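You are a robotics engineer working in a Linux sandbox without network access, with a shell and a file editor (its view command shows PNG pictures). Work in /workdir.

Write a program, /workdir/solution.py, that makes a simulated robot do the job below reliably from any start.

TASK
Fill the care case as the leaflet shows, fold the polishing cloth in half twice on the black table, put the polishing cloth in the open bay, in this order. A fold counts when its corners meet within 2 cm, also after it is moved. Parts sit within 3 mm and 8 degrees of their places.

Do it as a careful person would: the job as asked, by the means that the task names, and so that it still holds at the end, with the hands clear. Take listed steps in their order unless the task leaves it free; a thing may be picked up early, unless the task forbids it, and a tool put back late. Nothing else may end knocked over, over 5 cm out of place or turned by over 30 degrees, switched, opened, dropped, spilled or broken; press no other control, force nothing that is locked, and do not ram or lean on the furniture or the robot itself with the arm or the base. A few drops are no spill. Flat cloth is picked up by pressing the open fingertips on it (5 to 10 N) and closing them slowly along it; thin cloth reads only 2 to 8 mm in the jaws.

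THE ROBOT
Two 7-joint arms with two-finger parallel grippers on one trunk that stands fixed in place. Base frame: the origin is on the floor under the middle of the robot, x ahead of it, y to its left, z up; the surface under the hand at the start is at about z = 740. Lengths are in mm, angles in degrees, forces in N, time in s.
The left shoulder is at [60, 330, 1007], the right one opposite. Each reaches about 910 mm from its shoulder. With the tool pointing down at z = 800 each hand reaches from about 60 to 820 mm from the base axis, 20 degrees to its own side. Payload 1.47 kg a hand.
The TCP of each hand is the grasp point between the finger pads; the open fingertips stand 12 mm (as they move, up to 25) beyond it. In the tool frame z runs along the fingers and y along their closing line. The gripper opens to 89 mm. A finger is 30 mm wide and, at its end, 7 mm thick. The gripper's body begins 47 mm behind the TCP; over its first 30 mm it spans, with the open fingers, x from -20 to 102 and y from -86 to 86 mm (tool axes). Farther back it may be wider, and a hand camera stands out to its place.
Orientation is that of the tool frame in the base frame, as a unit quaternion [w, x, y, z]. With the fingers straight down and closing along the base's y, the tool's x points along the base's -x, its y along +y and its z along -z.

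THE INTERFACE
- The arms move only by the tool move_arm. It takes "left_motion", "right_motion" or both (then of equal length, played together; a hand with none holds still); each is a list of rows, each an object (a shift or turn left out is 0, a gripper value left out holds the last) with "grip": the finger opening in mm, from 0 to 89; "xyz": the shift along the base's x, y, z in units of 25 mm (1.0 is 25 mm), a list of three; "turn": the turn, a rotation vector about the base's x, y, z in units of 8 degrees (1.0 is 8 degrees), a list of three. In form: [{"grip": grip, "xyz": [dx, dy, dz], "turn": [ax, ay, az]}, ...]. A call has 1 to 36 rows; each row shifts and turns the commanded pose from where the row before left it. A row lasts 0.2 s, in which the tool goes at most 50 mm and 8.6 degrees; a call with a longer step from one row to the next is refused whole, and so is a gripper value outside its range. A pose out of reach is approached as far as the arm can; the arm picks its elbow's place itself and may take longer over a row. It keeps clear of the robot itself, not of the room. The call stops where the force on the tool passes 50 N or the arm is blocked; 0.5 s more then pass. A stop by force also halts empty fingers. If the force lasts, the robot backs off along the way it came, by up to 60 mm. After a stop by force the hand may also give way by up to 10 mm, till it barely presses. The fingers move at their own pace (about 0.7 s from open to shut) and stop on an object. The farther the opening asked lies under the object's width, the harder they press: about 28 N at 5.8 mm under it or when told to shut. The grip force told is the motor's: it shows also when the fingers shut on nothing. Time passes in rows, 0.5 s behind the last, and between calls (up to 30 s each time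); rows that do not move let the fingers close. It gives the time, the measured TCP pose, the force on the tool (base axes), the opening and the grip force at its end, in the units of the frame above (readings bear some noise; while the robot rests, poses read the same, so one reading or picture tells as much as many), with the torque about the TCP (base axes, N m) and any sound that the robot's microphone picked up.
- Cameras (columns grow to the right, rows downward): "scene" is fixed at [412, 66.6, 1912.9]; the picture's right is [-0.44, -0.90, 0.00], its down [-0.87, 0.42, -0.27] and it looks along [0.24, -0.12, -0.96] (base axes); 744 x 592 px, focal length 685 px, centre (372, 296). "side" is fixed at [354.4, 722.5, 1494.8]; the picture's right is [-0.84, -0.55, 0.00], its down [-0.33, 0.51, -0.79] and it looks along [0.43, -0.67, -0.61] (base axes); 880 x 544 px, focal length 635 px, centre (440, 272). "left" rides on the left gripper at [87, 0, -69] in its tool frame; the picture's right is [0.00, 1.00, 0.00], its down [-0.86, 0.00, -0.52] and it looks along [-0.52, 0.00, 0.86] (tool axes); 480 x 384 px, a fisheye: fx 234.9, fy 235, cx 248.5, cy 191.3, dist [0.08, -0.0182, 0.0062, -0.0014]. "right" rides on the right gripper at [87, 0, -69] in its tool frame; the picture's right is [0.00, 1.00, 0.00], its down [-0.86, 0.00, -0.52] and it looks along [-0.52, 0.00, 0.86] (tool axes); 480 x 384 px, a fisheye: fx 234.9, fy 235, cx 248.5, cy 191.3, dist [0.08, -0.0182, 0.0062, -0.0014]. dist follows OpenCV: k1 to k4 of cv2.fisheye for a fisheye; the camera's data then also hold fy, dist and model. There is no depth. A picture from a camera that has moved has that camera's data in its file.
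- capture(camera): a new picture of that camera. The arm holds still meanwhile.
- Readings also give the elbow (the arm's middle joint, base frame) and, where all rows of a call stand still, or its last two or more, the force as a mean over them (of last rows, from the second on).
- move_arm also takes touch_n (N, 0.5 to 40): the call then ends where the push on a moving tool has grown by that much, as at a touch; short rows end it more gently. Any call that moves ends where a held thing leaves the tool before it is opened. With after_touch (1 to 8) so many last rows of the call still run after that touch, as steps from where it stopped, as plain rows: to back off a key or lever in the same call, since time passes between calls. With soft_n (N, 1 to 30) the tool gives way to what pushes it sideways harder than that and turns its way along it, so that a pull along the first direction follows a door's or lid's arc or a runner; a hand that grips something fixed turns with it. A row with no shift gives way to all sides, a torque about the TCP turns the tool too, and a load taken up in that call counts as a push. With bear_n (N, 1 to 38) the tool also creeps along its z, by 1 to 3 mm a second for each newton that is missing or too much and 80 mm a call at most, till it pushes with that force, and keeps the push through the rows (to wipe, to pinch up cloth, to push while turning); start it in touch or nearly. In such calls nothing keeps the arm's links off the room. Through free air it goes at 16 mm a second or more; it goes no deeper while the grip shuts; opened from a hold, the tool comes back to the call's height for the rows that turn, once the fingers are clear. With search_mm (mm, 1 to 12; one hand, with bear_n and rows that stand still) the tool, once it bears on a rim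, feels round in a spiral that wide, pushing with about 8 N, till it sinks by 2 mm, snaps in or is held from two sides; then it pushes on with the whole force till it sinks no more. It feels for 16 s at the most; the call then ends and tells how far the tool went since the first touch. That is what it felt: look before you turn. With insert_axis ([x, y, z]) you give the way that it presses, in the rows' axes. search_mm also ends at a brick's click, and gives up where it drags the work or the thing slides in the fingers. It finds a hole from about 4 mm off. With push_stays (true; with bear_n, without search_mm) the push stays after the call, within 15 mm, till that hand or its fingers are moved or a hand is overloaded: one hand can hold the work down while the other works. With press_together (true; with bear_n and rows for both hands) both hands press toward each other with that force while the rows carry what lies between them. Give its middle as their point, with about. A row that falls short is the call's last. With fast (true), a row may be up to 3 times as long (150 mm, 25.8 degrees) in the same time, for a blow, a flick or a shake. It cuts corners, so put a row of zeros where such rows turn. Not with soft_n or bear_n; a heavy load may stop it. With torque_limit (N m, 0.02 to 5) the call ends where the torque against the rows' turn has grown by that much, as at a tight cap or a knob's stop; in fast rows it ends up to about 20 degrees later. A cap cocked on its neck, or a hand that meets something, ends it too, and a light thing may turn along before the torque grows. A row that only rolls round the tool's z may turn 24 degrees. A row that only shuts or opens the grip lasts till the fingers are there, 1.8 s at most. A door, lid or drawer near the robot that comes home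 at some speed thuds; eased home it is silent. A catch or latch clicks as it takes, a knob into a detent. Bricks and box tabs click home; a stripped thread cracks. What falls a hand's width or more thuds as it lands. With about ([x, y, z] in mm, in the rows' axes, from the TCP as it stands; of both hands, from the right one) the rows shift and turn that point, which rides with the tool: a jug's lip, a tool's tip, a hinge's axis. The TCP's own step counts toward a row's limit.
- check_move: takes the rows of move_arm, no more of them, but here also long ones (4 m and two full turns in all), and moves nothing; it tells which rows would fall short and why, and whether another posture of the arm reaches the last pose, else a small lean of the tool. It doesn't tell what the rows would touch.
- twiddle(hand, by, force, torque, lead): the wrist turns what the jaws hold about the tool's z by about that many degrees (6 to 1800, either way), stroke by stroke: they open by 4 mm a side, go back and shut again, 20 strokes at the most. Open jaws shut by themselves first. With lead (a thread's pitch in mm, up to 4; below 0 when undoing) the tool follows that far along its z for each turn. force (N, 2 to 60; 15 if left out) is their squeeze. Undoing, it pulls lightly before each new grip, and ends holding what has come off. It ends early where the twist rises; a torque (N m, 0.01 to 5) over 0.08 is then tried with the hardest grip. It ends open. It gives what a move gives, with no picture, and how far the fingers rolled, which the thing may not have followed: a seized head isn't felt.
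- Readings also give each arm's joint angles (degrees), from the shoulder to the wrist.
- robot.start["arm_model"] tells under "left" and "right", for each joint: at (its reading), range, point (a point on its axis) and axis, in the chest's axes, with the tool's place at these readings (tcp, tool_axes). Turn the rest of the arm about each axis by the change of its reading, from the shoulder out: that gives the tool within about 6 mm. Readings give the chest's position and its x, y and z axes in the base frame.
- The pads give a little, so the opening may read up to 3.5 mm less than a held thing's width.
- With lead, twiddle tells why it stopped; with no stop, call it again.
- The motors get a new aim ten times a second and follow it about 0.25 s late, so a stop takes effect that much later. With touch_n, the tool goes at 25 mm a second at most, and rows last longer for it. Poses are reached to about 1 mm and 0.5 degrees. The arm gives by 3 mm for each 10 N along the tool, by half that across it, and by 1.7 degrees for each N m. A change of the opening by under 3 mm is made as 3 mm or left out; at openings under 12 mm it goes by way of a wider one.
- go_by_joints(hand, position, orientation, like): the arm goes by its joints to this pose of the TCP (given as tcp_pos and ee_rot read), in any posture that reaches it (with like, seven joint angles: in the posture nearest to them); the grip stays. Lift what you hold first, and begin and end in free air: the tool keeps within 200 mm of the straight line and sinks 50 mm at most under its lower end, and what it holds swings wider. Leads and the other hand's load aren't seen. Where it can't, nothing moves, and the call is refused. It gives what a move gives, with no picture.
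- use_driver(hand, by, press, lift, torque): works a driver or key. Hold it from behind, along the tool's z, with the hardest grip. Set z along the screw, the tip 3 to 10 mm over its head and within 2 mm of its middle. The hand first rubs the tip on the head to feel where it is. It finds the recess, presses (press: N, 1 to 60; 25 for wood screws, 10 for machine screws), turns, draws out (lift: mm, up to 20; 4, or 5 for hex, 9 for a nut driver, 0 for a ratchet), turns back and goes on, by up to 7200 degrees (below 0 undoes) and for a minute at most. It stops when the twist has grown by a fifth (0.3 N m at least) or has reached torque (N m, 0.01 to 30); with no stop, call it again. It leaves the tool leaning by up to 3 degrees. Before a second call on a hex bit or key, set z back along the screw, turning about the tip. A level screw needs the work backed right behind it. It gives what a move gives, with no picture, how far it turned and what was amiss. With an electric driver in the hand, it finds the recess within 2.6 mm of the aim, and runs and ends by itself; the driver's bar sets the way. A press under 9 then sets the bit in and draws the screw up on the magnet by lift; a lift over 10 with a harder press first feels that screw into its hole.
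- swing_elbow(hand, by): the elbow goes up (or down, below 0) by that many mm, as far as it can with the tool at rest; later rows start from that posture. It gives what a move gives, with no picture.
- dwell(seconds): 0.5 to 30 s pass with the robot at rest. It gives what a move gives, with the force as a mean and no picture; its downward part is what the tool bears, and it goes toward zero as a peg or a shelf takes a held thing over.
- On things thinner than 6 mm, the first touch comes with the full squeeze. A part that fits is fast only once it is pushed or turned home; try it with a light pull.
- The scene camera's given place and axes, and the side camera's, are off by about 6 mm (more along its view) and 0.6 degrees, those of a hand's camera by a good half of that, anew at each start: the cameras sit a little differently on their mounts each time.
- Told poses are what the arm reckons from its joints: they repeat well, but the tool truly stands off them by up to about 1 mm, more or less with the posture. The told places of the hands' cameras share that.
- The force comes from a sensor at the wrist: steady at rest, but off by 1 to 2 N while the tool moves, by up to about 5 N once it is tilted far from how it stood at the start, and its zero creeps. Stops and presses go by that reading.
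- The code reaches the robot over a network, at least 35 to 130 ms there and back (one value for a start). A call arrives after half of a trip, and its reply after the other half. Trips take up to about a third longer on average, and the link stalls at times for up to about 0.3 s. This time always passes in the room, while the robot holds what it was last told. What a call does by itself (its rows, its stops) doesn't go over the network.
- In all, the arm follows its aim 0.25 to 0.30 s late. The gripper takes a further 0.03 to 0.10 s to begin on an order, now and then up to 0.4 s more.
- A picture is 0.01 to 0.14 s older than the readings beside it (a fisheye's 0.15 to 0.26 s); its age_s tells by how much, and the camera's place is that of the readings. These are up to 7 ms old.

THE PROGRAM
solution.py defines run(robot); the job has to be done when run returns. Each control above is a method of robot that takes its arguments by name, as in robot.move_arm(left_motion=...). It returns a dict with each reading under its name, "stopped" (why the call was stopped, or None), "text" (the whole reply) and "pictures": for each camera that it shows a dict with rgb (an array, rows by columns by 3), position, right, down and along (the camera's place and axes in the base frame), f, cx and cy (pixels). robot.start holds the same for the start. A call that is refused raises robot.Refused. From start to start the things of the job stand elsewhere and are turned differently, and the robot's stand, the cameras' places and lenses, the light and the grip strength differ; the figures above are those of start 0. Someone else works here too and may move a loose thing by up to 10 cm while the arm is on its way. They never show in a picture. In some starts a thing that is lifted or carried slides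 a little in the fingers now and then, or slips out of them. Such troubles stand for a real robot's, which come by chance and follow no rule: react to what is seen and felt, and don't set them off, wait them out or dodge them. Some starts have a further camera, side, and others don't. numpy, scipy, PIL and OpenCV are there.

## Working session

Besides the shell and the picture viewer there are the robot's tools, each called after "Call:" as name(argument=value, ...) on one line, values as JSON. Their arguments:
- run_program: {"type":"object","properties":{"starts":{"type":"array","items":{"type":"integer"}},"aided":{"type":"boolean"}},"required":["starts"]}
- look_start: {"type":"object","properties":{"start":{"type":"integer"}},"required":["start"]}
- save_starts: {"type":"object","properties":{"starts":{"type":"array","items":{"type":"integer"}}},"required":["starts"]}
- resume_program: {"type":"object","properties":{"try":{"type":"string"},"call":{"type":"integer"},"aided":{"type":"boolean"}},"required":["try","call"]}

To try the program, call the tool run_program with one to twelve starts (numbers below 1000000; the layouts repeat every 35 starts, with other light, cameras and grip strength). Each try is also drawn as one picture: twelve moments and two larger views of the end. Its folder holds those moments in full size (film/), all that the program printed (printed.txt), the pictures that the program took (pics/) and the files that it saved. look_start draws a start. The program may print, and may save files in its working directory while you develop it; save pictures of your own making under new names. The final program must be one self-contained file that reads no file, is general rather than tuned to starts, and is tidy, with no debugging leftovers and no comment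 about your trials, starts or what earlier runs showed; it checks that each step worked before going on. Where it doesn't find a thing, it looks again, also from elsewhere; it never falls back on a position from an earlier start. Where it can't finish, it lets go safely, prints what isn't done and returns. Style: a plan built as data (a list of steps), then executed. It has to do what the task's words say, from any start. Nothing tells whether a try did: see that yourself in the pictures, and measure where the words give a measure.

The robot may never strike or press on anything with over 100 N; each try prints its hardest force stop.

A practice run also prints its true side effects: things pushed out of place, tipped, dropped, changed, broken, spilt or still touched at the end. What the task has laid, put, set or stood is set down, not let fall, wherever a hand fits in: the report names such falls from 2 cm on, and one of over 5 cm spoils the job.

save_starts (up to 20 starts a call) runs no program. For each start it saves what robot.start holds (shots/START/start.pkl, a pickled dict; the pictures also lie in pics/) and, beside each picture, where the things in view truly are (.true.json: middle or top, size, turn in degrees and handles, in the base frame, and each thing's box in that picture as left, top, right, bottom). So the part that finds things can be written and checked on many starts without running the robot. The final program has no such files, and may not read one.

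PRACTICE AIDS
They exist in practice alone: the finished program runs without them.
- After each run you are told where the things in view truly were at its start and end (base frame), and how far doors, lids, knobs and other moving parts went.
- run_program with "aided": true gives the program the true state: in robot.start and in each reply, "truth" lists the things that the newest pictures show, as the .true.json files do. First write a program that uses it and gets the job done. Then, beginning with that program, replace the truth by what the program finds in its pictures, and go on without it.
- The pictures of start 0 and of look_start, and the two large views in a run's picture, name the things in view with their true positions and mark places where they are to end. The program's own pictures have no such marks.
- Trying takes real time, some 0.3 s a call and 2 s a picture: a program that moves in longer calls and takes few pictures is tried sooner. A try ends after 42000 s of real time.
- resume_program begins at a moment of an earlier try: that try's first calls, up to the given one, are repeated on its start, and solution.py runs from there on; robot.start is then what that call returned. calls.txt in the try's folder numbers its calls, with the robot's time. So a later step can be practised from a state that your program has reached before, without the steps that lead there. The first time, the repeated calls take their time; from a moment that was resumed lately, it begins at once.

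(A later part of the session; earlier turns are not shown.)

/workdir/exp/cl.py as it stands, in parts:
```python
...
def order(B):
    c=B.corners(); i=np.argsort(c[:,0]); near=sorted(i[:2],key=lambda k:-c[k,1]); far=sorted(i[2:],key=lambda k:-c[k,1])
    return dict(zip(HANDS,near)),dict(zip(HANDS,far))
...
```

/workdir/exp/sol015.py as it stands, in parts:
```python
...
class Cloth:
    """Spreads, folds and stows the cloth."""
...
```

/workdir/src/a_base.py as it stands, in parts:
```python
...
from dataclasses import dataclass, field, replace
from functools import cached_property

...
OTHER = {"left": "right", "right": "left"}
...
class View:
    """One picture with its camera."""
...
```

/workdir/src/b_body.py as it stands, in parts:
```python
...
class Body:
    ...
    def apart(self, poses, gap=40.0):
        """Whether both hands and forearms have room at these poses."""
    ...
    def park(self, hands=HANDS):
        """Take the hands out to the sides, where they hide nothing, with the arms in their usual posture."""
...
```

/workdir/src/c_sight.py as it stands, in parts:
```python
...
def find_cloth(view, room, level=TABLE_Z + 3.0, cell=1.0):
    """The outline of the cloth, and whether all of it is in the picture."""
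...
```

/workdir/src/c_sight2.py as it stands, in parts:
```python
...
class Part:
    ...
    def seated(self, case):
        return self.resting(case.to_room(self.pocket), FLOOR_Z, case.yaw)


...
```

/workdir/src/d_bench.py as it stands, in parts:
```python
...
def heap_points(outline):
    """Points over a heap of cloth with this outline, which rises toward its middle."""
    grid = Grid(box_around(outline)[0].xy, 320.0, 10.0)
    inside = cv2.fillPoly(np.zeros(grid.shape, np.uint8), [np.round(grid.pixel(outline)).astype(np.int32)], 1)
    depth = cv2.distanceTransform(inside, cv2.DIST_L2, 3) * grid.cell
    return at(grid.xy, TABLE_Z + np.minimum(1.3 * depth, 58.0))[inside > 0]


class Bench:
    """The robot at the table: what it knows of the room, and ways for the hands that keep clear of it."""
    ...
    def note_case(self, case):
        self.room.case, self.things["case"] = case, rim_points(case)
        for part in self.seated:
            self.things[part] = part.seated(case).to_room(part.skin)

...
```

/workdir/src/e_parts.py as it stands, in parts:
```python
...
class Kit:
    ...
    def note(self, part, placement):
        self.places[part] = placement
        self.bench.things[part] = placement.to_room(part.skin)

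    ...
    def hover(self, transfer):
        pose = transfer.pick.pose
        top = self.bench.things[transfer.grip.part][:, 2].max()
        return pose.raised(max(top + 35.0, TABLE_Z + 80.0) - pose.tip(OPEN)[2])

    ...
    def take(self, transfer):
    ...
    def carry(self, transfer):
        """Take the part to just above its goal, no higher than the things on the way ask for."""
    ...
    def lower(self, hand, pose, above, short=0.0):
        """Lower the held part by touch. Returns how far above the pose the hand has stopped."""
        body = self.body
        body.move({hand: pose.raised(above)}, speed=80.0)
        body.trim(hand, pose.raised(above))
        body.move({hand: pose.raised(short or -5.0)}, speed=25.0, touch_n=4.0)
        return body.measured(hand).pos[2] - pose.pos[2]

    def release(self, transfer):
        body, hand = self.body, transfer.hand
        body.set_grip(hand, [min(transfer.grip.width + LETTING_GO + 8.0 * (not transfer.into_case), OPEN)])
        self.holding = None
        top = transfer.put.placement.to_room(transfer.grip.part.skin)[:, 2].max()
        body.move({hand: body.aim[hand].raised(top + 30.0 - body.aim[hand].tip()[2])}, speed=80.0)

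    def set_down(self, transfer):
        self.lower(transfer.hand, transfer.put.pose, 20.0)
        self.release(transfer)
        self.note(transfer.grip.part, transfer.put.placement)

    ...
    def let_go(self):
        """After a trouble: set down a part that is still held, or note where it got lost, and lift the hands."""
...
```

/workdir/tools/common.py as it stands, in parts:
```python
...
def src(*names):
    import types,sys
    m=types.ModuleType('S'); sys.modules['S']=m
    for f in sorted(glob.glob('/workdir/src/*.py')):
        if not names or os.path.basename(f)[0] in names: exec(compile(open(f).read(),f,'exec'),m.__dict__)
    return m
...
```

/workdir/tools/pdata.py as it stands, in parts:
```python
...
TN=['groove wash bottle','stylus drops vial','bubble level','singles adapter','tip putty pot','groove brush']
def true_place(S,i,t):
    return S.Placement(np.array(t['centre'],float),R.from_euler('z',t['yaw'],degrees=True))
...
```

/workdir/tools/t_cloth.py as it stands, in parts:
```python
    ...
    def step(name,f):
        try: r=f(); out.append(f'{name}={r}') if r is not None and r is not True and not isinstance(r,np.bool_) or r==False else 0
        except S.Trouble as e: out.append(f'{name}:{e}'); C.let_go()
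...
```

```bash
cd /workdir; cat src/f_cloth.py
```

```text
# ---------------------------------------------------------------- the cloth

CLOTH = np.array([294.5, 315.0])
CLOTH_Z = TABLE_Z + 1.0
CORNER_GAP, CORNER_INSET = 36.0, 36.0
CORNER_YAWS = [(0, 0.0), (1, 180.0), (1, 20.0), (1, -20.0), (4, 90.0), (4, -90.0)]
HANG_Z = 1050.0
OVER_EDGE = False
BACK_UP = False


class Sheet:
    """The cloth's outline in one picture, and its four outermost points from the near left one clockwise."""

    def __init__(self, view, outline):
        self.view, self.outline = view, outline
        box = box_around(outline)[0]
        self.frame = Frame(box.xy, wrap(box.yaw, 90.0))
        self.tips = outline[np.argmax(self.frame.to_local(outline) @ [[-1, 1, 1, -1], [1, 1, -1, -1]], 0)]
        self.sides = np.linalg.norm(self.tips - np.roll(self.tips, -1, 0), axis=1)
        self.cover = area(outline) / CLOTH.prod()
        moments = cv2.moments(outline.astype(np.float32))
        self.centre = np.array([moments["m10"], moments["m01"]]) / moments["m00"]

    def misfit(self, sizes):
        """How far the sides and diagonals are from those of the best fitting one of these rectangles."""
        diagonals = np.linalg.norm(self.tips[:2] - self.tips[2:], axis=1)
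        return min(max(np.abs(self.sides - np.tile(size, 2)).max(), 0.7 * np.abs(diagonals - norm(size)).max())
                   for size in sizes)


class Cloth:
    """Spreads, folds and stows the cloth."""

    def __init__(self, bench):
        self.bench, self.body = bench, bench.body
        self.sheet = None
        self.expected = None
        self.held_at = []
        self.smoothings = []

    @cached_property
    def middle(self):
        """The middle of a free patch of table, left of the case, on which both hands can work the cloth."""
        room = self.bench.room
        first = np.array([room.near + 180.0, max(self.bench.things["case"][:, 1].max() + 235.0, 20.0)])
        places = first + np.array(list(itertools.product(range(0, 80, 10), range(0, 320, 10))))
        patch = Grid([10.0, 0.0], np.array([190.0, 215.0]), 10.0).xy.reshape(-1, 2)
        intrusion = np.maximum(-room.off_leaflet(at(places[:, None] + patch, TABLE_Z)).min(1), 0.0)
        return places[np.argmin(6.0 * intrusion + 0.3 * np.abs(places - [440.0, 0.0]).sum(1))]

    # -- looking

    def survey(self, distance=470.0, level=TABLE_Z + 3.0):
        """Look at the whole cloth with the right hand's camera."""
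        body, room = self.body, self.bench.room
        for attempt in range(4):
            if self.expected is None:
                outline, _ = find_cloth(self.bench.overlook(), room, cell=2.0)
                self.expected = self.middle if outline is None else box_around(outline)[0].xy
            body.park(["left"])
            view = body.look_from("right", body.viewpoint("right", at(self.expected, level), distance + 40.0 * attempt))
            outline, whole = find_cloth(view, room, level)
            self.expected = None if outline is None else box_around(outline)[0].xy
            if whole:
                self.sheet = Sheet(view, outline)
                return self.sheet
        raise Trouble("the cloth is not wholly in view")

    def lies_flat(self):
        return self.survey().misfit([CLOTH, CLOTH[::-1]]) < 9.0

    def lies_halved(self):
        return self.survey(420.0, TABLE_Z + 5.0).misfit([CLOTH / [2, 1] - 3.0, CLOTH[::-1] / [2, 1] - 3.0]) < 12.0

    def lies_lengthwise(self):
        return self.survey(420.0, TABLE_Z + 5.0).misfit([CLOTH / [1, 2] - 3.0, CLOTH[::-1] / [1, 2] - 3.0]) < 13.0

    def lies_quartered(self):
        return self.survey(300.0, TABLE_Z + 8.0).misfit([CLOTH / 2 - 3.0, CLOTH[::-1] / 2 - 3.0]) < 15.0

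    def lies_in_bay(self):
        sheet = self.survey(300.0, FLOOR_Z + 8.0)
        bay = Frame(self.bench.room.case.to_room([0.0, BAY_Y]), self.bench.room.case.yaw)
        return bay.outside(sheet.outline, CASE_HALF[0] - CASE_WALL).max() < 4.0

    # -- handling

    def rub(self, gaps, force, ends=None, hands=None):
        """Bear on the cloth while the opening goes from one gap to the other and the hands go to their ends."""
        aim = self.body.aim
        ends = ends or {h: aim[h] for h in hands}
        count = max(abs(gaps[1] - gaps[0]) / 7.7, *(max(norm(p.pos[:2] - aim[h].pos[:2]) / 10.0,
                                                        abs(p.yaw - aim[h].yaw) / 5.0) for h, p in ends.items()))
        shares = np.append(np.linspace(0.0, 1.0, int(np.clip(np.ceil(count), 2, 28)) + 1), [1.0, 1.0])
        grips = gaps[0] + shares * (gaps[1] - gaps[0])
        self.body.press({h: [aim[h].toward(end.at_height(aim[h].pos[2]), share).raised(tip_length(grip))
                             for share, grip in zip(shares, grips)] for h, end in ends.items()}, grips, force)

    def pinch(self, poses, gap, force):
        """Press the open fingertips on the cloth, close them along it and lift a little."""
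        body = self.body
        self.bench.approach(poses, gap, self.travel_height(poses))
        self.rub((gap, 0.0), force, hands=poses)
        body.move({h: Pose.by_tip(p.tip(gap), p.yaw, p.lean).raised(20.0) for h, p in poses.items()}, speed=60.0, rest=2)
        if not all(self.holds(h) for h in poses):
            raise Trouble("the fingers closed without the cloth")

    def travel_height(self, poses):
        from_afar = any(norm(self.body.aim[h].pos[:2] - p.pos[:2]) > 100.0 for h, p in poses.items())
        return CLEAR_Z if from_afar else TABLE_Z + 60.0

    def holds(self, hand):
        return 0.7 < self.body.gap(hand) < 25.0

    def carry(self, ways, speed, **options):
        """Take the fingertips along ways, each a list of places with the hand's bearing there."""
        return self.body.move({h: [self.body.reaching(h, tip, yaw) for tip, yaw in way] for h, way in ways.items()},
                              speed=speed, **options)

    def carry_both(self, stations, y, yaws, speed, leans=None, **options):
        """Take both hands side by side through stations, each an x, a height and a spacing."""
        return self.body.move({h: [self.body.reaching(h, [x, y + SIDE[h] * spacing / 2, z], yaws[h],
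                                                      lean=leans[h] if leans else np.zeros(2))
                                   for x, z, spacing in stations] for h in HANDS}, speed=speed, **options)

    def let_go(self):
        """Lay down what is held of the cloth on the free patch, and lift the hands off it."""
        body = self.body
        holding = [h for h in HANDS if self.holds(h)]
        tips = {h: body.aim[h].tip() for h in holding}
        if any(tip[2] > TABLE_Z + 45.0 for tip in tips.values()):
            shift = self.middle + [60.0, 0.0] - np.mean(list(tips.values()), 0)[:2]
            self.carry({h: [(at(tip[:2] + shift, z), body.aim[h].yaw) for z in (max(tip[2], 950.0), TABLE_Z + 20.0)]
                        for h, tip in tips.items()}, 160.0)
        if holding:
            body.set_grip(holding, [45.0])
        body.rise(HANDS, CLEAR_Z)
        self.expected, self.smoothings = None, []

    # -- spreading it

    def open_out(self):
        """One round toward a flat cloth: smooth it if little is amiss, else hang it by two corners and lay it anew."""
        if self.smoothings and self.sheet.cover > 0.86:
            self.smooth(self.smoothings.pop())
            return
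        self.smoothings = []
        first, second = self.choose_corners()
        self.body.park(["right"])
        twist = {"left": self.take_corner("left", first)}
        self.expected = self.sheet.centre if second is None else (self.sheet.centre + second.xy) / 2
        if second is None or second.xy[1] > first.xy[1] - 190.0:
            self.draw_aside(twist["left"], first)
        second = self.find_second(second)
        if second is None:
            self.trail(twist["left"])
            second = self.find_second(None)
        if second is None:
            self.set_down(["left"])
            return
        twist["right"] = self.take_corner("right", second)
        self.hang_and_lay(twist)

    def corner_stances(self, hand, corner):
        return self.bench.stances(hand, at(corner.xy - CORNER_INSET * corner.out, CLOTH_Z),
                                  [(rank, bearing(corner.out) + turn) for rank, turn in CORNER_YAWS], CORNER_GAP)

    def worth(self, corner):
        """A corner that was just held is often bunched, so others go first."""
        return (corner.score + 0.02) * (0.3 if any(norm(corner.xy - xy) < 75.0 for xy in self.held_at) else 1.0)

    def choose_corners(self):
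        """The corner for the left hand, and the one that is likely to share a hem with it, if any."""
        sheet = self.sheet
        corners = cloth_corners(sheet.view, sheet.outline)[:6]
        around = len(evenly(sheet.outline))
        choices = []
        for first in corners:
            if next(self.corner_stances("left", first), None) is None:
                continue
            choices.append((0.12 * self.worth(first), first, None))
            for second in corners:
                leads = first.xy[1] + 150.0 * first.score > second.xy[1] + 150.0 * second.score
                if leads and second.score > 0.12 and 60.0 < norm(first.xy - second.xy) < CLOTH.max() + 15.0:
                    neighbours = abs(wrap(first.along - second.along, around)) < CLOTH.max() + 30.0
                    choices.append((self.worth(first) * self.worth(second) * (1.0 if neighbours else 0.4), first, second))
        if not choices:
            raise Trouble("no corner of the cloth is within reach")
        return max(choices, key=lambda choice: choice[0])[1:]

    def take_corner(self, hand, corner):
        """Pinch a corner. Returns the angle from the hand's bearing to the way the corner points."""
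        body = self.body
        for pose in self.corner_stances(hand, corner):
            twist = wrap(bearing(corner.out) - pose.yaw)
            to_side = wrap(SIDE[hand] * 90.0 - bearing(corner.out))
            if (abs(pose.yaw + to_side - body.outward(hand, self.middle + [0.0, SIDE[hand] * 130.0])) < ROLL_RANGE
                    and (hand == "left" or body.apart({"left": body.aim["left"], "right": pose}))):
                self.pinch({hand: pose}, CORNER_GAP, 7.0)
                return twist
        self.held_at.append(corner.xy)
        raise Trouble("no hand fits at the cloth's corner")

    def pointing(self, hand, twist, way, xy):
        """The hand's bearing at which the held corner points this way, as far as the wrist rolls."""
        yaw = self.body.aim[hand].yaw
        side = yaw + wrap(SIDE[hand] * 90.0 - yaw - twist)
        out = self.body.outward(hand, xy)
        return float(np.clip(side + way - SIDE[hand] * 90.0, out - ROLL_RANGE, out + ROLL_RANGE))

    def draw_aside(self, twist, corner):
        """Draw the left hand's corner out to the left, which pulls its neighbours out of the heap."""
        here = self.body.aim["left"]
        end = np.array([self.middle[0] + 50.0, max(corner.xy[1] + 30.0, self.sheet.centre[1] + 150.0)])
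        self.carry({"left": [(here.tip() + [0.0, 0.0, 30.0], here.yaw),
                             (at(end, TABLE_Z + 80.0), self.pointing("left", twist, 65.0, end))]}, 200.0)
        self.expected = end - [40.0, 150.0]

    def trail(self, twist):
        """Let the cloth hang free from the left hand's corner, then lay it out in a train behind it."""
        x, y = self.middle
        yaw = self.pointing("left", twist, 90.0, [x, y])
        here = self.body.aim["left"]
        self.body.park(["right"])
        self.carry({"left": [(here.tip() + [0.0, 0.0, 150.0], here.yaw), ([x, y - 60.0, 1160.0], yaw),
                             ([x, y - 120.0, 1150.0], yaw), ([x, y - 40.0, 1060.0], yaw),
                             ([x, y + 190.0, 810.0], yaw), ([x, y + 290.0, TABLE_Z + 25.0], yaw)]}, 220.0)
        self.expected = np.array([x, y + 50.0])

    def find_second(self, foreseen):
        """With one corner in the left hand, look for a neighbouring one that the right hand can take."""
        body = self.body
        held = body.aim["left"].tip()
        target = np.array([self.expected[0], min(self.expected[1], held[1] - 170.0)])
        view = body.look_from("right", body.viewpoint("right", at(target, TABLE_Z), 380.0))
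        outline, _ = find_cloth(view, self.bench.room)
        if outline is None or not self.holds("left"):
            raise Trouble("the cloth left the fingers")
        self.sheet = Sheet(view, outline)
        corners = [c for c in cloth_corners(view, outline)
                   if c.score > 0.12 and 130.0 < norm(at(c.xy, TABLE_Z) - held) < CLOTH.max() - 10.0
                   and any(body.apart({"left": body.aim["left"], "right": p}) for p in self.corner_stances("right", c))]
        return max(corners, default=None,
                   key=lambda c: self.worth(c) * (2.0 if foreseen and norm(c.xy - foreseen.xy) < 40.0 else 1.0))

    def hang_and_lay(self, twist):
        """Hang the cloth taut from both hands, then lay it by drawing it along the table, its face still up."""
        body = self.body
        x, y = self.middle
        tips = {h: body.aim[h].tip() for h in HANDS}
        line = tips["left"][:2] - tips["right"][:2]
        way = 1.0 if across(line) @ (self.sheet.centre - tips["right"][:2]) > 0.0 else -1.0
        spacing = float(np.clip(norm(line) - 5.0, 185.0, 240.0))
        yaws = {h: body.aim[h].yaw for h in HANDS}
        self.carry({h: [(tips[h] + [0.0, 0.0, 70.0], yaws[h]),
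                        ([x - 90.0 * way, y + SIDE[h] * spacing / 2, HANG_Z + 10.0], yaws[h])] for h in HANDS}, 240.0)
        taut = self.carry_both([(x - 90.0 * way, HANG_Z + 10.0, CLOTH.max() + 70.0)], y, yaws, 25.0, touch_n=2.0)
        if not (taut and all(self.holds(h) for h in HANDS)):
            raise Trouble("a corner left the fingers")
        spacing = norm(body.aim["left"].tip() - body.aim["right"].tip()) - 4.0
        wanted = {h: self.pointing(h, twist[h], SIDE[h] * (90.0 - 45.0 * way), [x, y + SIDE[h] * 130.0]) for h in HANDS}
        for hand in HANDS:
            turned = {h: replace(body.aim[h], yaw=wanted[h] if h == hand else yaws[h]) for h in HANDS}
            yaws[hand] = wanted[hand] if body.apart(turned, 10.0) else yaws[hand]
        slope = ([(-205.0, HANG_Z), (-185.0, 980.0), (35.0, 800.0)] if way > 0 else
                 [(-180.0, HANG_Z), (-120.0, 1000.0), (50.0, 800.0)])
        if BACK_UP:
            self.carry_both([(x + way * s, z, spacing) for s, z in slope + [(120.0, 778.0)]]
                            + [(x + way * 95.0, 746.0, spacing - 30.0), (x + way * 115.0, 746.0, spacing)], y, yaws, 200.0)
        else:
            self.carry_both([(x + way * s, z, spacing) for s, z in slope + [(105.0, 765.0), (120.0, 748.0)]], y, yaws, 200.0)
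        self.set_down(HANDS)
        self.smoothings = [way, way]

    def set_down(self, hands):
        """Spread the pinched ridge again under light pressure, and leave it."""
        body = self.body
        self.held_at = [body.aim[h].tip()[:2] for h in hands]
        body.move({h: body.aim[h].raised(TABLE_Z + 7.0 - body.aim[h].tip()[2]) for h in hands}, speed=80.0)
        self.rub((0.0, CORNER_GAP + 4.0), 4.0, hands=hands)
        body.rise(hands, TABLE_Z + 80.0)
        self.expected = self.middle

    def smooth(self, way):
        """Press on the two corners that were laid last and draw them outward, which takes the slack out."""
        tips = self.sheet.tips
        ends, backs = (tips[[1, 2]], tips[[0, 3]]) if way > 0 else (tips[[0, 3]], tips[[1, 2]])
        poses, pulled = {}, {}
        for hand, tip, other, back in zip(HANDS, ends, ends[::-1], backs):
            spot = at(tip + 20.0 * unit(self.sheet.centre - tip), CLOTH_Z)
            pull = at(30.0 * unit(unit(tip - back) + 0.35 * unit(tip - other)), 0.0)
            pulled[hand] = self.body.reaching(hand, spot + pull + [0.0, 0.0, 25.0], SIDE[hand] * 60.0).raised(-25.0)
            poses[hand] = pulled[hand].shifted(-pull)
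        if min(self.bench.clearance(p, 0.0) for p in pulled.values()) < 3.0:
            self.smoothings = []
            return
        self.bench.approach(poses, 0.0)
        self.rub((0.0, 0.0), 3.0, pulled)
        self.body.rise(HANDS, TABLE_Z + 60.0)

    # -- folding it

    def fold(self):
        """Pinch the cloth's cross line at both ends, lift it so that the halves hang together, and lay it away."""
        body = self.body
        tips, depth = self.sheet.tips, self.sheet.sides[[0, 2]].mean()
        depth = CLOTH[np.argmin(np.abs(CLOTH - depth - 2.0))]
        line = tips[:2].mean(0) - tips[2:].mean(0)
        spacing, gap = max(norm(line) - 32.0, 124.0), 0.247 * depth
        options = [self.bench.stances(h, at(tips.mean(0) + SIDE[h] * unit(line) * spacing / 2, CLOTH_Z),
                                      [(0, bearing(line)), (0, bearing(-line))], gap) for h in HANDS]
        pairs = sorted(itertools.product(*(itertools.islice(o, 20) for o in options)),
                       key=lambda pair: sum(norm(p.lean) ** 2 for p in pair))
        poses = next((dict(zip(HANDS, p)) for p in pairs if body.apart(dict(zip(HANDS, p)), gap)), None)
        if poses is None:
            raise Trouble("the hands do not fit at the cloth's cross line")
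        self.pinch(poses, gap, 10.0)
        x, y = self.middle
        leg, end = depth / 2 - 30.0, x + 70.0
        yaws = {h: poses[h].yaw + 90.0 - bearing(line) for h in HANDS}
        leans = {h: poses[h].lean for h in HANDS}
        edge = self.bench.room.near - 40.0
        over_edge = OVER_EDGE and all(body.spans(h, Pose.by_tip([edge, y + SIDE[h] * spacing / 2, 780.0], 0.0)) for h in HANDS)
        if over_edge:
            slope = [(edge, leg + 25.0), (edge, 45.0), (edge + 60.0, 24.0), (end - 40.0, 15.0), (end, 12.0)]
        else:
            slope = [(end + s, z) for s, z in ((-215.0, leg + 25.0), (-200.0, leg + 2.0), (-155.0, leg - 12.0),
                                               (-110.0, leg - 42.0), (-60.0, leg - 85.0), (-15.0, 14.0), (0.0, 12.0))]
        body.move({h: body.lifted(h, body.aim[h], leg + 5.0) for h in HANDS}, speed=120.0)
        self.carry_both([(slope[0][0], TABLE_Z + slope[0][1], spacing)], y, yaws, 120.0, leans, rest=2)
        self.carry_both([(s, TABLE_Z + z, spacing) for s, z in slope[1:]], y, yaws, 120.0, leans)
        body.set_grip(HANDS, [26.0])
        self.carry_both([(end + s, TABLE_Z + z, spacing) for s, z in ((18.0, 22.0), (48.0, 24.0), (55.0, 80.0))], y, yaws, 120.0, leans)
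        self.expected = np.array([end - 40.0, y])

    def turn(self):
        """Press on the middle of the halved cloth and turn it on the table, its folded edge to the left."""
        sheet = self.sheet
        lengthwise = sheet.sides[0] > sheet.sides[1]
        turn = 90.0 * (not lengthwise) - sheet.frame.yaw
        start = next(self.bench.stances("right", at(sheet.tips.mean(0), CLOTH_Z), [(0, 90.0 - turn)], OPEN), None)
        end = next(self.bench.stances("right", at(self.middle + [10.0, 0.0], CLOTH_Z), [(0, 90.0)], OPEN), None)
        if start is None or end is None:
            raise Trouble("the halved cloth is out of reach")
        self.bench.approach({"right": start}, OPEN)
        self.rub((OPEN, OPEN), 4.0, {"right": end})
        self.body.rise(["right"], TABLE_Z + 60.0)
        self.expected = self.middle

    def stow(self):
        """Pinch the folded cloth near its fold, draw it over the case's wall into the bay and spread it there."""
        body, case, tips = self.body, self.bench.room.case, self.sheet.tips
        forward = unit(tips[[1, 2]].mean(0) - tips[[0, 3]].mean(0))
        gap, from_fold, aside = 88.0, 54.0, 15.0
        spot = tips[[1, 2]].mean(0) - from_fold * forward - aside * across(forward)
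        last = self.sheet.sides[[0, 2]].mean() / 2 - from_fold + 6.0
        options = []
        for side in (90.0, -90.0):
            take = next(self.bench.stances("right", at(spot, CLOTH_Z), [(0, bearing(forward) + side)], gap), None)
            for turn in (0.0, 90.0, 180.0) if take else ():
                way = heading(case.yaw + turn)
                centre = case.to_room([0.0, BAY_Y]) - aside * across(way)
                leave = next(self.bench.stances("right", at(centre + last * way, FLOOR_Z + 1.0),
                                                [(0, bearing(way) + side)], gap), None)
                if leave:
                    options.append((norm(leave.lean) + norm(take.lean) + abs(leave.yaw - take.yaw) / 60.0, take, leave, way))
        if not options:
            raise Trouble("the hand does not fit into the bay")
        _, take, leave, way = min(options, key=lambda option: option[0])
        self.pinch({"right": take}, gap, 12.0)
        ridge = leave.tip(gap)[:2] - way * (gap / 2 - 3.0)
        slope = [(-150.0, 925.0), (-135.0, RIM_Z + 22.0), (-55.0, RIM_Z + 14.0), (-18.0, FLOOR_Z + 24.0)]
        self.carry({"right": [(at(take.tip(gap), 925.0), take.yaw), (at(ridge + slope[0][0] * way, 925.0), leave.yaw)]}, 160.0)
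        down = Pose.by_tip(at(ridge, leave.tip(gap)[2] + 11.0), leave.yaw, leave.lean)
        body.move({"right": [body.reaching("right", at(ridge + s * way, z), leave.yaw) for s, z in slope[1:]] + [down]},
                  speed=100.0)
        if not self.holds("right"):
            raise Trouble("the cloth left the fingers")
        self.rub((0.0, gap), 6.0, {"right": leave})
        body.rise(["right"], CLEAR_Z)
        self.expected = case.to_room([0.0, BAY_Y])
```

```bash
cd /workdir; cat exp/lib.py exp/e9.py tools/mock.py tools/t_cloth.py tools/common.py tools/pdata.py tools/sum.sh
```

```text
import time, sys, os, pickle, traceback, json
LOG=open('log.txt','w'); T0=time.time()
START=int(os.getcwd().split('start')[-1].split('_')[0]) if 'start' in os.getcwd() else 0
def log(*a): print(*a,file=LOG,flush=True)
def r0(a,n=0): return np.round(np.asarray(a,float),n).astype(int if n==0 else float).tolist()
_Body=Body
class Body(_Body):
    k=0
    def T(s,name): return [t for t in s.truth if t['name']==name][0]
    def __init__(s,robot):
        if 'arm_model' not in robot.start:
            robot.start['arm_model']={h:{'point':[np.array([60.,SIDE[h]*330,0])]} for h in HANDS}
        super().__init__(robot); s.truth=robot.start.get('truth',[]); s.verbose=True
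    def note(s,r):
        if 'truth' in r: s.truth=list({t['name']:t for t in s.truth+r['truth']}.values())
    def corners(s): return np.array(s.T('polishing cloth')['own_corners'])
    def cl(s):
        try: t=s.T('polishing cloth'); return f"{r0(t['own_corners'])} {t['lies_open']}"
        except Exception: return ''
    def send(s,rows,**kw):
        st=super().send(rows,**kw); n=s.now; s.note(n)
        extra=[l for l in n['text'].split('\n') if not l.startswith(('left_','right_','time','chest')) and 'allow a turn' not in l]
        who=[f.name for f in traceback.extract_stack()[:-1] if f.name not in('move','set_grip')][-1]
        log(f"  [{n['time']:.1f} r{time.time()-T0:.0f}] {who}",*[f"{h[0]} {r0(n[h+'_tcp_pos'],1)} y{s.measured(h).yaw:.0f} l{norm(s.measured(h).lean):.0f} F{n[h+'_force']} g{n[h+'_finger_gap']} J{r0(n[h+'_joint angles'])}".replace(', ',',') for h in rows],' '.join(extra)[:170],s.cl() if s.verbose else '')
        return st
    def look(s,camera,tag=''):
        r=s.robot.capture(camera=camera); s.note(r); s.k+=1
        p=r['pictures'][camera]
        tag=tag or traceback.extract_stack()[-2].name
        os.makedirs('obs',exist_ok=True)
        pickle.dump(dict(pic={k:v for k,v in p.items() if k!='rgb'},file=sorted(f for f in os.listdir('pics') if f.endswith(camera+'.png'))[-1],cam=camera,tag=tag,truth=s.truth,now={k:v for k,v in s.now.items() if k not in('pictures','truth','text','arm_model')},mount=s.mount.get(camera)),open(f'obs/{s.k:03d}.pkl','wb'))
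        log(f'  pic {s.k} {camera} {tag}')
        v=View(p)
        return v.remounted(s.mount[camera]) if camera in HANDS else v
def yaw_for(B,h,xy,close_dir,prefer=None):
    if prefer is None: prefer=B.outward(h,xy)
    return prefer+wrap(bearing(close_dir)+90-prefer,180)
def home(h): return Pose(np.array([400.,SIDE[h]*450,960.]),SIDE[h]*20)
PARTS={'groove wash bottle':(34,98),'stylus drops vial':(22,60),'bubble level':(42,32),'singles adapter':(38,38),'tip putty pot':(28,40),'groove brush':(26,38)}
def clear_parts(B,ylim=400):
    tb=B.T('black table')['top']; h='left'; lim=ylim
    spots=[np.array([tb[0]-325+k*70,tb[1]+y]) for y in (600,520) for k in range(4)]
    for n,(d,ht) in list(PARTS.items())*2:
        try: t=B.T(n)
        except IndexError: continue
        if t['centre'][1]>lim or t['centre'][2]<740: continue
        if t.get('tilt',0)>20: ht=30
        yaw=yaw_for(B,h,t['centre'],across(heading(t['yaw']))) if 'brush' in n else B.outward(h,t['centre'])
        g=B.reaching(h,at(t['centre'],740+max(ht-45,8)),yaw,d)
        try:
            B.move({h:[B.reaching(h,g.tip()+[0,0,110],yaw),g]},speed=240,grip=d+25); B.set_grip(h,[d-6])
            free=[p for p in spots if all(norm(p-u['centre'][:2])>62 for u in B.truth if u['name'] in PARTS)]
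            q=replace(g,pos=at(free[0],g.pos[2]+2))
            B.move({h:[B.reaching(h,g.tip()+[0,0,110],yaw),q.at_height(880),q]},speed=240)
        except Trouble as e: log('clear',n,e)
        B.set_grip(h,[d+20]); B.move({h:B.reaching(h,at(B.aim[h].pos,880),B.aim[h].yaw)},speed=240); B.look('scene','cleared')
def run(robot):
    B=Body(robot)
    try: experiment(B)
    except Exception: log(traceback.format_exc())
def spread_(B):
    c=B.corners(); return r0([norm(c[i]-c[j]) for i,j in ((0,1),(1,2),(2,3),(3,0),(0,2),(1,3))])
def which(B,k):
    if k is None: return None
    d=np.linalg.norm(B.corners()[:,:2]-k.xy,axis=1); return f"c{d.argmin()}/{d.min():.0f}/s{k.score:.2f}"
def wrapm(cls,name,after):
    f=getattr(cls,name)
    def g(s,*a,**k):
        r=f(s,*a,**k); after(s,r,*a); return r
    g.__name__=name; setattr(cls,name,g)
wrapm(Cloth,'choose_corners',lambda s,r:log('CHOSE',which(s.body,r[0]),which(s.body,r[1])))
wrapm(Cloth,'find_second',lambda s,r,*a:log('SECOND',which(s.body,r)))
wrapm(Cloth,'pinch',lambda s,r,p,*a:log('PINCH',[(s.body.gap(h),round(p[h].yaw),round(norm(p[h].lean))) for h in p]))
wrapm(Cloth,'hang_and_lay',lambda s,r,t:log('LAY',s.smoothings[0],r0(norm(s.held_at[0]-s.held_at[1])),r0(list(t.values()))))
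wrapm(Cloth,'smooth',lambda s,r,t:log('SMOOTH'))
wrapm(Cloth,'survey',lambda s,r,*a:log('SEEN',r0(r.sides),round(r.cover,2),'true',spread_(s.body),s.body.T('polishing cloth')['lies_open']))
STARTS=[1,4,5,7,6,8,12,20,13,16,17,0]
def attempt(C,f):
    try: f(); return True
    except Trouble as e: log('TROUBLE',e); C.let_go(); return False
def experiment(B):
    global CORNER_YAWS,OVER_EDGE,BACK_UP
    k=STARTS.index(START)
    if k%2: CORNER_YAWS=[(0,90.),(0,-90.),(1,70.),(1,-70.),(1,110.),(1,-110.),(4,0.),(4,180.)]; BACK_UP=True
    OVER_EDGE=(k//2+k)%2==0
    log('VAR along' if k%2 else 'VAR across','edge' if OVER_EDGE else 'shallow')
    W=Bench.__new__(Bench); W.body=B; W.things={}
    W.find_case(); c=B.T('care case'); log('CASE',r0(W.room.case.xy-c['centre'][:2],1),r0(wrap(W.room.case.yaw-c['yaw']),1),'near',r0(W.room.near-B.T('black table')['top'][0]+355),r0(B.mount['right'],2))
    B.park(); B.look('scene'); B.verbose=False; clear_parts(B,Cloth(W).middle[1]+250); B.verbose=True
    C=Cloth(W)
    for i in range(9):
        if C.lies_flat(): break
        attempt(C,C.open_out)
    else: log('NOT FLAT'); return
    log('FLAT after',i)
    if not attempt(C,C.fold): return
    log('HALVED',C.lies_halved()); attempt(C,C.turn); log('TURNED',C.lies_lengthwise())
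    if not attempt(C,C.fold): return
    log('QUARTERED',C.lies_quartered())
    attempt(C,C.stow); log('INBAY',C.lies_in_bay()); B.park(); B.look('side','end')
import sys; sys.path.insert(0,'/workdir/tools')
from common import *
import traceback, json
from scipy.spatial.transform import Rotation as R
A=np.array
class Mock:
    class Refused(Exception): pass
    def __init__(s,S,n):
        s.S=S; s.start=load(n); s.now={k:v for k,v in s.start.items() if k!='pictures'}; s.T=truth(n); s.poly=None; s.bench=None; s.warn={}; s.t=0; s.held=2.5; s.but=()
        s.p={h:A(s.now[h+'_tcp_pos'],float) for h in S.HANDS}; s.r={h:R.from_quat(np.roll(s.now[h+'_ee_rot'],-1)) for h in S.HANDS}; s.yaw=None
    def w(s,what,v):
        who=[f.name for f in traceback.extract_stack() if 'src/' in f.filename and f.name not in('move','_play','send','<genexpr>','carry','carry_both','press','rise','approach','rub','set_grip')][-1]
        k=(what,who); s.warn[k]=max(s.warn.get(k,-1e9),round(float(v)))
    def move_arm(s,left_motion=None,right_motion=None,**o):
        S=s.S; rows={h:m for h,m in zip(S.HANDS,(left_motion,right_motion)) if m}; n=len(next(iter(rows.values()))); assert 1<=n<=36 and all(len(m)==n for m in rows.values()),n
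        stopped=None; B=s.bench.body
        if s.yaw is None: s.yaw={h:B.aim[h].yaw for h in S.HANDS}
        for i in range(n):
            for h,m in rows.items():
                d=A(m[i].get('xyz',[0,0,0]))*25; t=A(m[i].get('turn',[0,0,0]))*8; k=3 if o.get('fast') else 1
                if np.linalg.norm(d)>50*k or np.linalg.norm(t)>8.6*k: s.w('ROW too long',max(np.linalg.norm(d),np.linalg.norm(t)))
                s.p[h]=s.p[h]+d; s.r[h]=R.from_rotvec(t,degrees=True)*s.r[h]
                if 'grip' in m[i]: assert 0<=m[i]['grip']<=89; s.now[h+"_finger_gap"]=max(m[i]["grip"],s.held*("bear_n" in o and m[0]["grip"]>20))
            P={h:S.Pose.of(s.p[h],s.r[h],s.yaw[h]) for h in S.HANDS}; s.yaw={h:P[h].yaw for h in P}
            for h in rows:
                st=B.stretch(h,P[h]); g=s.now[h+'_finger_gap']
                if st>640 or st<200: s.w(h+' stretch',st)
                if abs(P[h].yaw-B.outward(h,P[h].pos))>170: s.w(h+' roll',abs(P[h].yaw-B.outward(h,P[h].pos)))
                if s.bench.room and s.bench.clearance(P[h],g,s.but)<0: s.w(h+' hits',-s.bench.clearance(P[h],g,s.but)); os.environ.get('V') and print('hit',h,P[h].pos.round(),round(P[h].yaw),P[h].lean.round())
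                if P[h].tip(g)[2]<736: s.w(h+' low',740-P[h].tip(g)[2])
            if not B.apart(P,s.now['left_finger_gap']): s.w('close',1); os.environ.get('V') and print('close',[(P[h].pos.round(),round(P[h].yaw),P[h].lean.round()) for h in P])
            s.t+=.2
            if 'touch_n' in o and s.touch(P): stopped='as much as was asked'; break
        s.t+=.6
        for h in S.HANDS: s.now[h+'_tcp_pos']=s.p[h].tolist(); s.now[h+'_ee_rot']=np.roll(s.r[h].as_quat(),1).tolist()
        return {**s.now,'stopped':stopped,'text':'','time':s.t}
    def go_by_joints(s,**k): raise s.Refused()
    def touch(s,P): return np.linalg.norm(P['left'].tip()-P['right'].tip())>258
    def capture(s,camera):
        p=dict(s.start['pictures'][camera]); S=s.S
        if camera!='scene':
            M=s.r[camera].as_matrix(); p.update(position=s.p[camera]+M@[87,0,-69],right=M@[0,1,0],down=M@[-.857,0,-.515],along=M@[-.515,0,.857])
        v=S.View(p); H,W=v.rgb.shape[:2]; im=np.zeros((H,W,3),np.uint8)+A([54,49,42],np.uint8)
        ring=np.concatenate([np.linspace(a,b,30) for a,b in zip(s.poly,np.roll(s.poly,-1,0))])
        cv2.fillPoly(im,[(v.project(S.at(ring,743))*16).astype(np.int32)],(190,100,45),cv2.LINE_AA,4); p['rgb']=im
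        return {'pictures':{camera:p}}
def bench(S,n):
    M=Mock(S,n); W=S.Bench(M); M.bench=W; T=M.T; tb=T['black table']['top']; c=T['care case']
    W.room=None; room=S.find_room(S.View(M.start['pictures']['scene'])); room.near=tb[0]-355; room.case=S.Frame(A(c['centre'][:2]),c['yaw'])
    W.things['case']=S.rim_points(room.case); W.room=room
    return M,W
from mock import *
S=src()
def rect(c,h,yaw): return S.Frame(A(c,float),yaw).to_room(A([[-1,1],[1,1],[1,-1],[-1,-1]])*h)
for n in (map(int,sys.argv[1:]) if sys.argv[1:] else range(35)):
    M,W=bench(S,n); C=S.Cloth(W); S.OVER_EDGE=n%2; S.BACK_UP=n%2
    if n%2: S.CORNER_YAWS=[(0,90.),(0,-90.),(1,70.),(1,-70.),(1,110.),(1,-110.),(4,0.),(4,180.)]
    else: S.CORNER_YAWS=[(0, 0.0), (1, 180.0), (1, 20.0), (1, -20.0), (4, 90.0), (4, -90.0)]
    W.things['bottle']=W.room.case.to_room(A([[-70+17*np.cos(a),130+17*np.sin(a),z] for a in np.arange(0,6.3,.5) for z in range(780,847,11)]))
    out=[]
    def step(name,f):
        try: r=f(); out.append(f'{name}={r}') if r is not None and r is not True and not isinstance(r,np.bool_) or r==False else 0
        except S.Trouble as e: out.append(f'{name}:{e}'); C.let_go()
    c=A(M.T['polishing cloth']['own_corners'])[:,:2]; m=A(M.T['polishing cloth']['centre'][:2])
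    M.poly=A([c[2],c[2]+[-60,60],m+[30,130],m+[-40,130],c[3]+[55,55],c[3],c[3]+[70,-70],c[2]+[-60,-60]])
    step('look',lambda:C.lies_flat() or None); step('heap',C.open_out); ways=C.smoothings[:1]
    M.poly=rect(C.middle+[-10,0],A([140,150]),3); C.held_at=list(M.poly[1:3]); C.smoothings=[1]
    step('look',lambda:C.lies_flat() or None); step('smooth',C.open_out); step('look',lambda:C.lies_flat() or None); step('relay',C.open_out); ways+=C.smoothings[:1]
    step('look',lambda:C.lies_flat() or None); step('smooth',C.open_out)
    step('trail',lambda:C.trail(0) and None); step('letgo',C.let_go)
    M.poly=rect(C.middle+[10,0],S.CLOTH/2,4); step('flat',C.lies_flat); step('fold1',C.fold)
    M.poly=rect(C.middle+[10,0],S.CLOTH/[4,2]-1.5,2); step('halved',C.lies_halved); step('turn',C.turn)
    M.poly=rect(C.middle+[10,0],S.CLOTH[::-1]/[2,4]-1.5,-4); step('long',C.lies_lengthwise); step('fold2',C.fold)
    M.poly=rect(C.middle+[10,0],S.CLOTH/4-1.5,2); step('quart',C.lies_quartered); step('stow',C.stow)
    M.poly=rect(W.room.case.to_room([0,-61]),S.CLOTH/4,W.room.case.yaw); step('inbay',C.lies_in_bay)
    print(n,W.room.near,C.middle.round(),ways,out,{f'{a}@{b}':v for (a,b),v in M.warn.items()},flush=True)
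import pickle, json, glob, os, numpy as np, cv2
def load(s): return pickle.load(open(f'/workdir/shots/{s}/start.pkl','rb'))
def truth(s):
    out={}
    for f in sorted(glob.glob(f'/workdir/shots/{s}/pics/*.true.json')):
        for t in json.load(open(f))['things']: out.setdefault(t['name'],t)
    return out
def save(name,rgb): cv2.imwrite('/workdir/view/'+name,np.ascontiguousarray(rgb[...,::-1]))
def tile(ims,n):
    h=max(i.shape[0] for i in ims); w=max(i.shape[1] for i in ims)
    r=(len(ims)+n-1)//n
    o=np.zeros((r*h,n*w,3),np.uint8)
    for k,i in enumerate(ims): o[k//n*h:k//n*h+i.shape[0],k%n*w:k%n*w+i.shape[1]]=i
    return o
def label(im,t):
    im=np.ascontiguousarray(im).copy(); cv2.putText(im,str(t),(5,22),0,0.7,(255,255,0),2); return im
def pics(run,pat='*'):
    return sorted(f for f in glob.glob(f'/workdir/runs/{run}/pics/{pat}.png'))
def rd(f): return cv2.imread(f)[...,::-1].copy()
def pic(f):
    p=json.load(open(f[:-4]+'.json')); p['rgb']=rd(f); return p
def zoom(im,k): return cv2.resize(im,None,fx=k,fy=k,interpolation=cv2.INTER_CUBIC if k>1 else cv2.INTER_AREA)
def nm(f): return os.path.basename(f)[:-4]
def obs(run):
    out=[]
    for f in sorted(glob.glob(f'/workdir/runs/{run}/obs/*.pkl')):
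        o=pickle.load(open(f,'rb')); o['pic']['rgb']=rd(f'/workdir/runs/{run}/pics/'+o['file']); o['k']=int(f[-7:-4]); o['run']=run
        o['T']={t['name']:t for t in o['truth']}; out.append(o)
    return out
def runs(n): return sorted((os.path.basename(p) for p in glob.glob(f'/workdir/runs/{n:03d}_*')),key=lambda r:int(r.split('start')[1].split('_')[0]))
def src(*names):
    import types,sys
    m=types.ModuleType('S'); sys.modules['S']=m
    for f in sorted(glob.glob('/workdir/src/*.py')):
        if not names or os.path.basename(f)[0] in names: exec(compile(open(f).read(),f,'exec'),m.__dict__)
    return m
def top(S,o,half=220,cell=1.0,z=743,centre=None,mark=True,gamma=.8):
    v=S.View(o['pic']); c=o['T'].get('polishing cloth')
    if o.get('mount') is not None: v=v.remounted(o['mount'])
    g=S.Grid(centre if centre is not None else c['centre'],half,cell)
    im=v.sample(S.at(g.xy,z)); im=((im/255.)**gamma*255).astype(np.uint8)
    if mark and c:
        for i,p in enumerate(c['own_corners']):
            u=g.pixel(v.on_level(v.project(p),z)).astype(int); cv2.circle(im,tuple(u.tolist()),4,(0,255,255),1); cv2.putText(im,str(i),tuple((u+5).tolist()),0,.4,(0,255,255))
    return label(im,f"{o['run'].split('start')[1]}:{o['k']} {o['tag']}")
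from common import *
from scipy.spatial.transform import Rotation as R
TN=['groove wash bottle','stylus drops vial','bubble level','singles adapter','tip putty pot','groove brush']
def true_place(S,i,t):
    return S.Placement(np.array(t['centre'],float),R.from_euler('z',t['yaw'],degrees=True))
def view_of(S,o):
    v=S.View(o['pic']); return v.remounted(o['mount']) if o.get('mount') is not None else v
#!/bin/bash
# sum.sh RUN [pattern] : capitalised log lines per start
P='^[A-Z]{3}|Trouble|Error|^clear|^  after'; [ -n "$2" ] && P="$2"
for d in $(ls -d /workdir/runs/$(printf %03d $1)_* | sort -t t -k3 -n); do echo "== ${d##*start}"; grep -hE "$P" $d/log.txt | grep -v "^STRETCH\|^SIDES\|raise" | cut -c1-${W:-130}; done
```

```bash
cd /workdir; cat > src/g_plan.py <<'EOF'


# ---------------------------------------------------------------- the plan

@dataclass(frozen=True)
class Step:
    """Work is done until the check holds, so many times at most. Failing that, the plan goes back to an earlier step."""
    name: str
    work: callable
    check: callable
    tries: int
    let_go: callable
    back_to: str = None


def make_plan(robot):
    bench = Bench(robot)
    kit, cloth = Kit(bench), Cloth(bench)
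    return bench, [
        Step("find the case", bench.find_case, lambda: bench.room is not None, 3, kit.let_go),
        Step("find the parts", kit.take_stock, lambda: bool(kit.places), 2, kit.let_go),
        *(Step(f"seat the {part.name}", partial(kit.advance, part), partial(kit.is_seated, part), 12, kit.let_go)
          for part in PARTS)]


def attempt(action, step):
    """The action's result; after a trouble the hands let go, and the result is false."""
    try:
        return action()
    except Trouble as trouble:
        print(f"{step.name}: {trouble}")
    for _ in range(2):
        try:
            step.let_go()
            break
        except Trouble as trouble:
            print(f"{step.name}, letting go: {trouble}")
    return False


def carry_out(step):
    for _ in range(step.tries):
        if attempt(step.check, step):
            return True
        attempt(step.work, step)
    return attempt(step.check, step)


def execute(plan, returns=3):
    """Carry out the steps in their order. Returns those that are not done."""
    names, i = [step.name for step in plan], 0
    while i < len(plan):
        if carry_out(plan[i]):
            i += 1
        elif plan[i].back_to and returns:
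            i, returns = names.index(plan[i].back_to), returns - 1
        else:
            break
    return names[i:]


def run(robot):
    bench, plan = make_plan(robot)
    left_over = execute(plan)
    bench.body.park()
    print("Not done: " + "; ".join(left_over) if left_over else "All done.")
EOF
sed -i 's/from functools import cached_property/from functools import cached_property, partial/' src/a_base.py
cat > tools/t_kit.py <<'EOF'
from mock import *
from pdata import *
import time
S=src()
for n in (map(int,sys.argv[1:]) if sys.argv[1:] else range(35)):
    M,W=bench(S,n); K=S.Kit(W); T=M.T; t0=time.time()
    view=S.View(M.start['pictures']['scene']); o,_=S.find_cloth(view,W.room,752,3.0)
    if o is not None: K.heap=S.heap_points(o)
    for i,p in enumerate(S.PARTS):
        if TN[i] in T: K.note(p,true_place(S,i,T[TN[i]]))
    out=[]
    M.touch=lambda P:False
    for i,p in enumerate(S.PARTS):
        if p not in K.places: out.append('-'); W.seated.append(p); W.note_case(W.room.case); continue
        for k in range(4):
            try:
                t=K.plan(p); h=t.hand; B=W.body
                if h=='right' or not B.apart({'left':K.hover(t),'right':B.aim['right']}): B.park([S.OTHER[h]])
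                elif B.aim['right'].pos[1]>-150: B.park(['right'])
                W.fly(h,K.hover(t),89)
                M.but=(p,); sg=B.set_grip; B.set_grip=lambda h,o,**k: sg(h,[t.grip.width-1]); K.take(t); B.set_grip=sg; K.carry(t)
                out.append(f"{h[0]}{t.grip.pitch}{'E' if t.grip.by_ends else ''}/g{t.pick.gap-t.grip.width:.0f}/s{t.put.short:.0f}/y{t.put.pose.yaw-t.pick.pose.yaw:.0f}")
                if t.into_case:
                    K.lower(h,t.put.pose,34,t.put.short or 0.01); K.release(t); W.seated.append(p); W.note_case(W.room.case); break
                K.set_down(t); out[-1]+='>'
            except S.Trouble as e: out.append(str(e)); break
    print(n,W.room.near.round(),' '.join(out),{f'{a}@{b}':v for (a,b),v in M.warn.items() if 'low' not in a},f't{M.t:.0f} cpu{time.time()-t0:.0f}',flush=True)
EOF
cd tools; timeout 500 python3 t_kit.py 0 1 2 3 4 5 2>&1 | tail -20
```

```text
Traceback (most recent call last):
  File "/workdir/tools/t_kit.py", line 27, in <module>
    print(n,W.room.near.round(),' '.join(out),{f'{a}@{b}':v for (a,b),v in M.warn.items() if 'low' not in a},f't{M.t:.0f} cpu{time.time()-t0:.0f}',flush=True)
            ^^^^^^^^^^^^^^^^^
AttributeError: 'float' object has no attribute 'round'
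```

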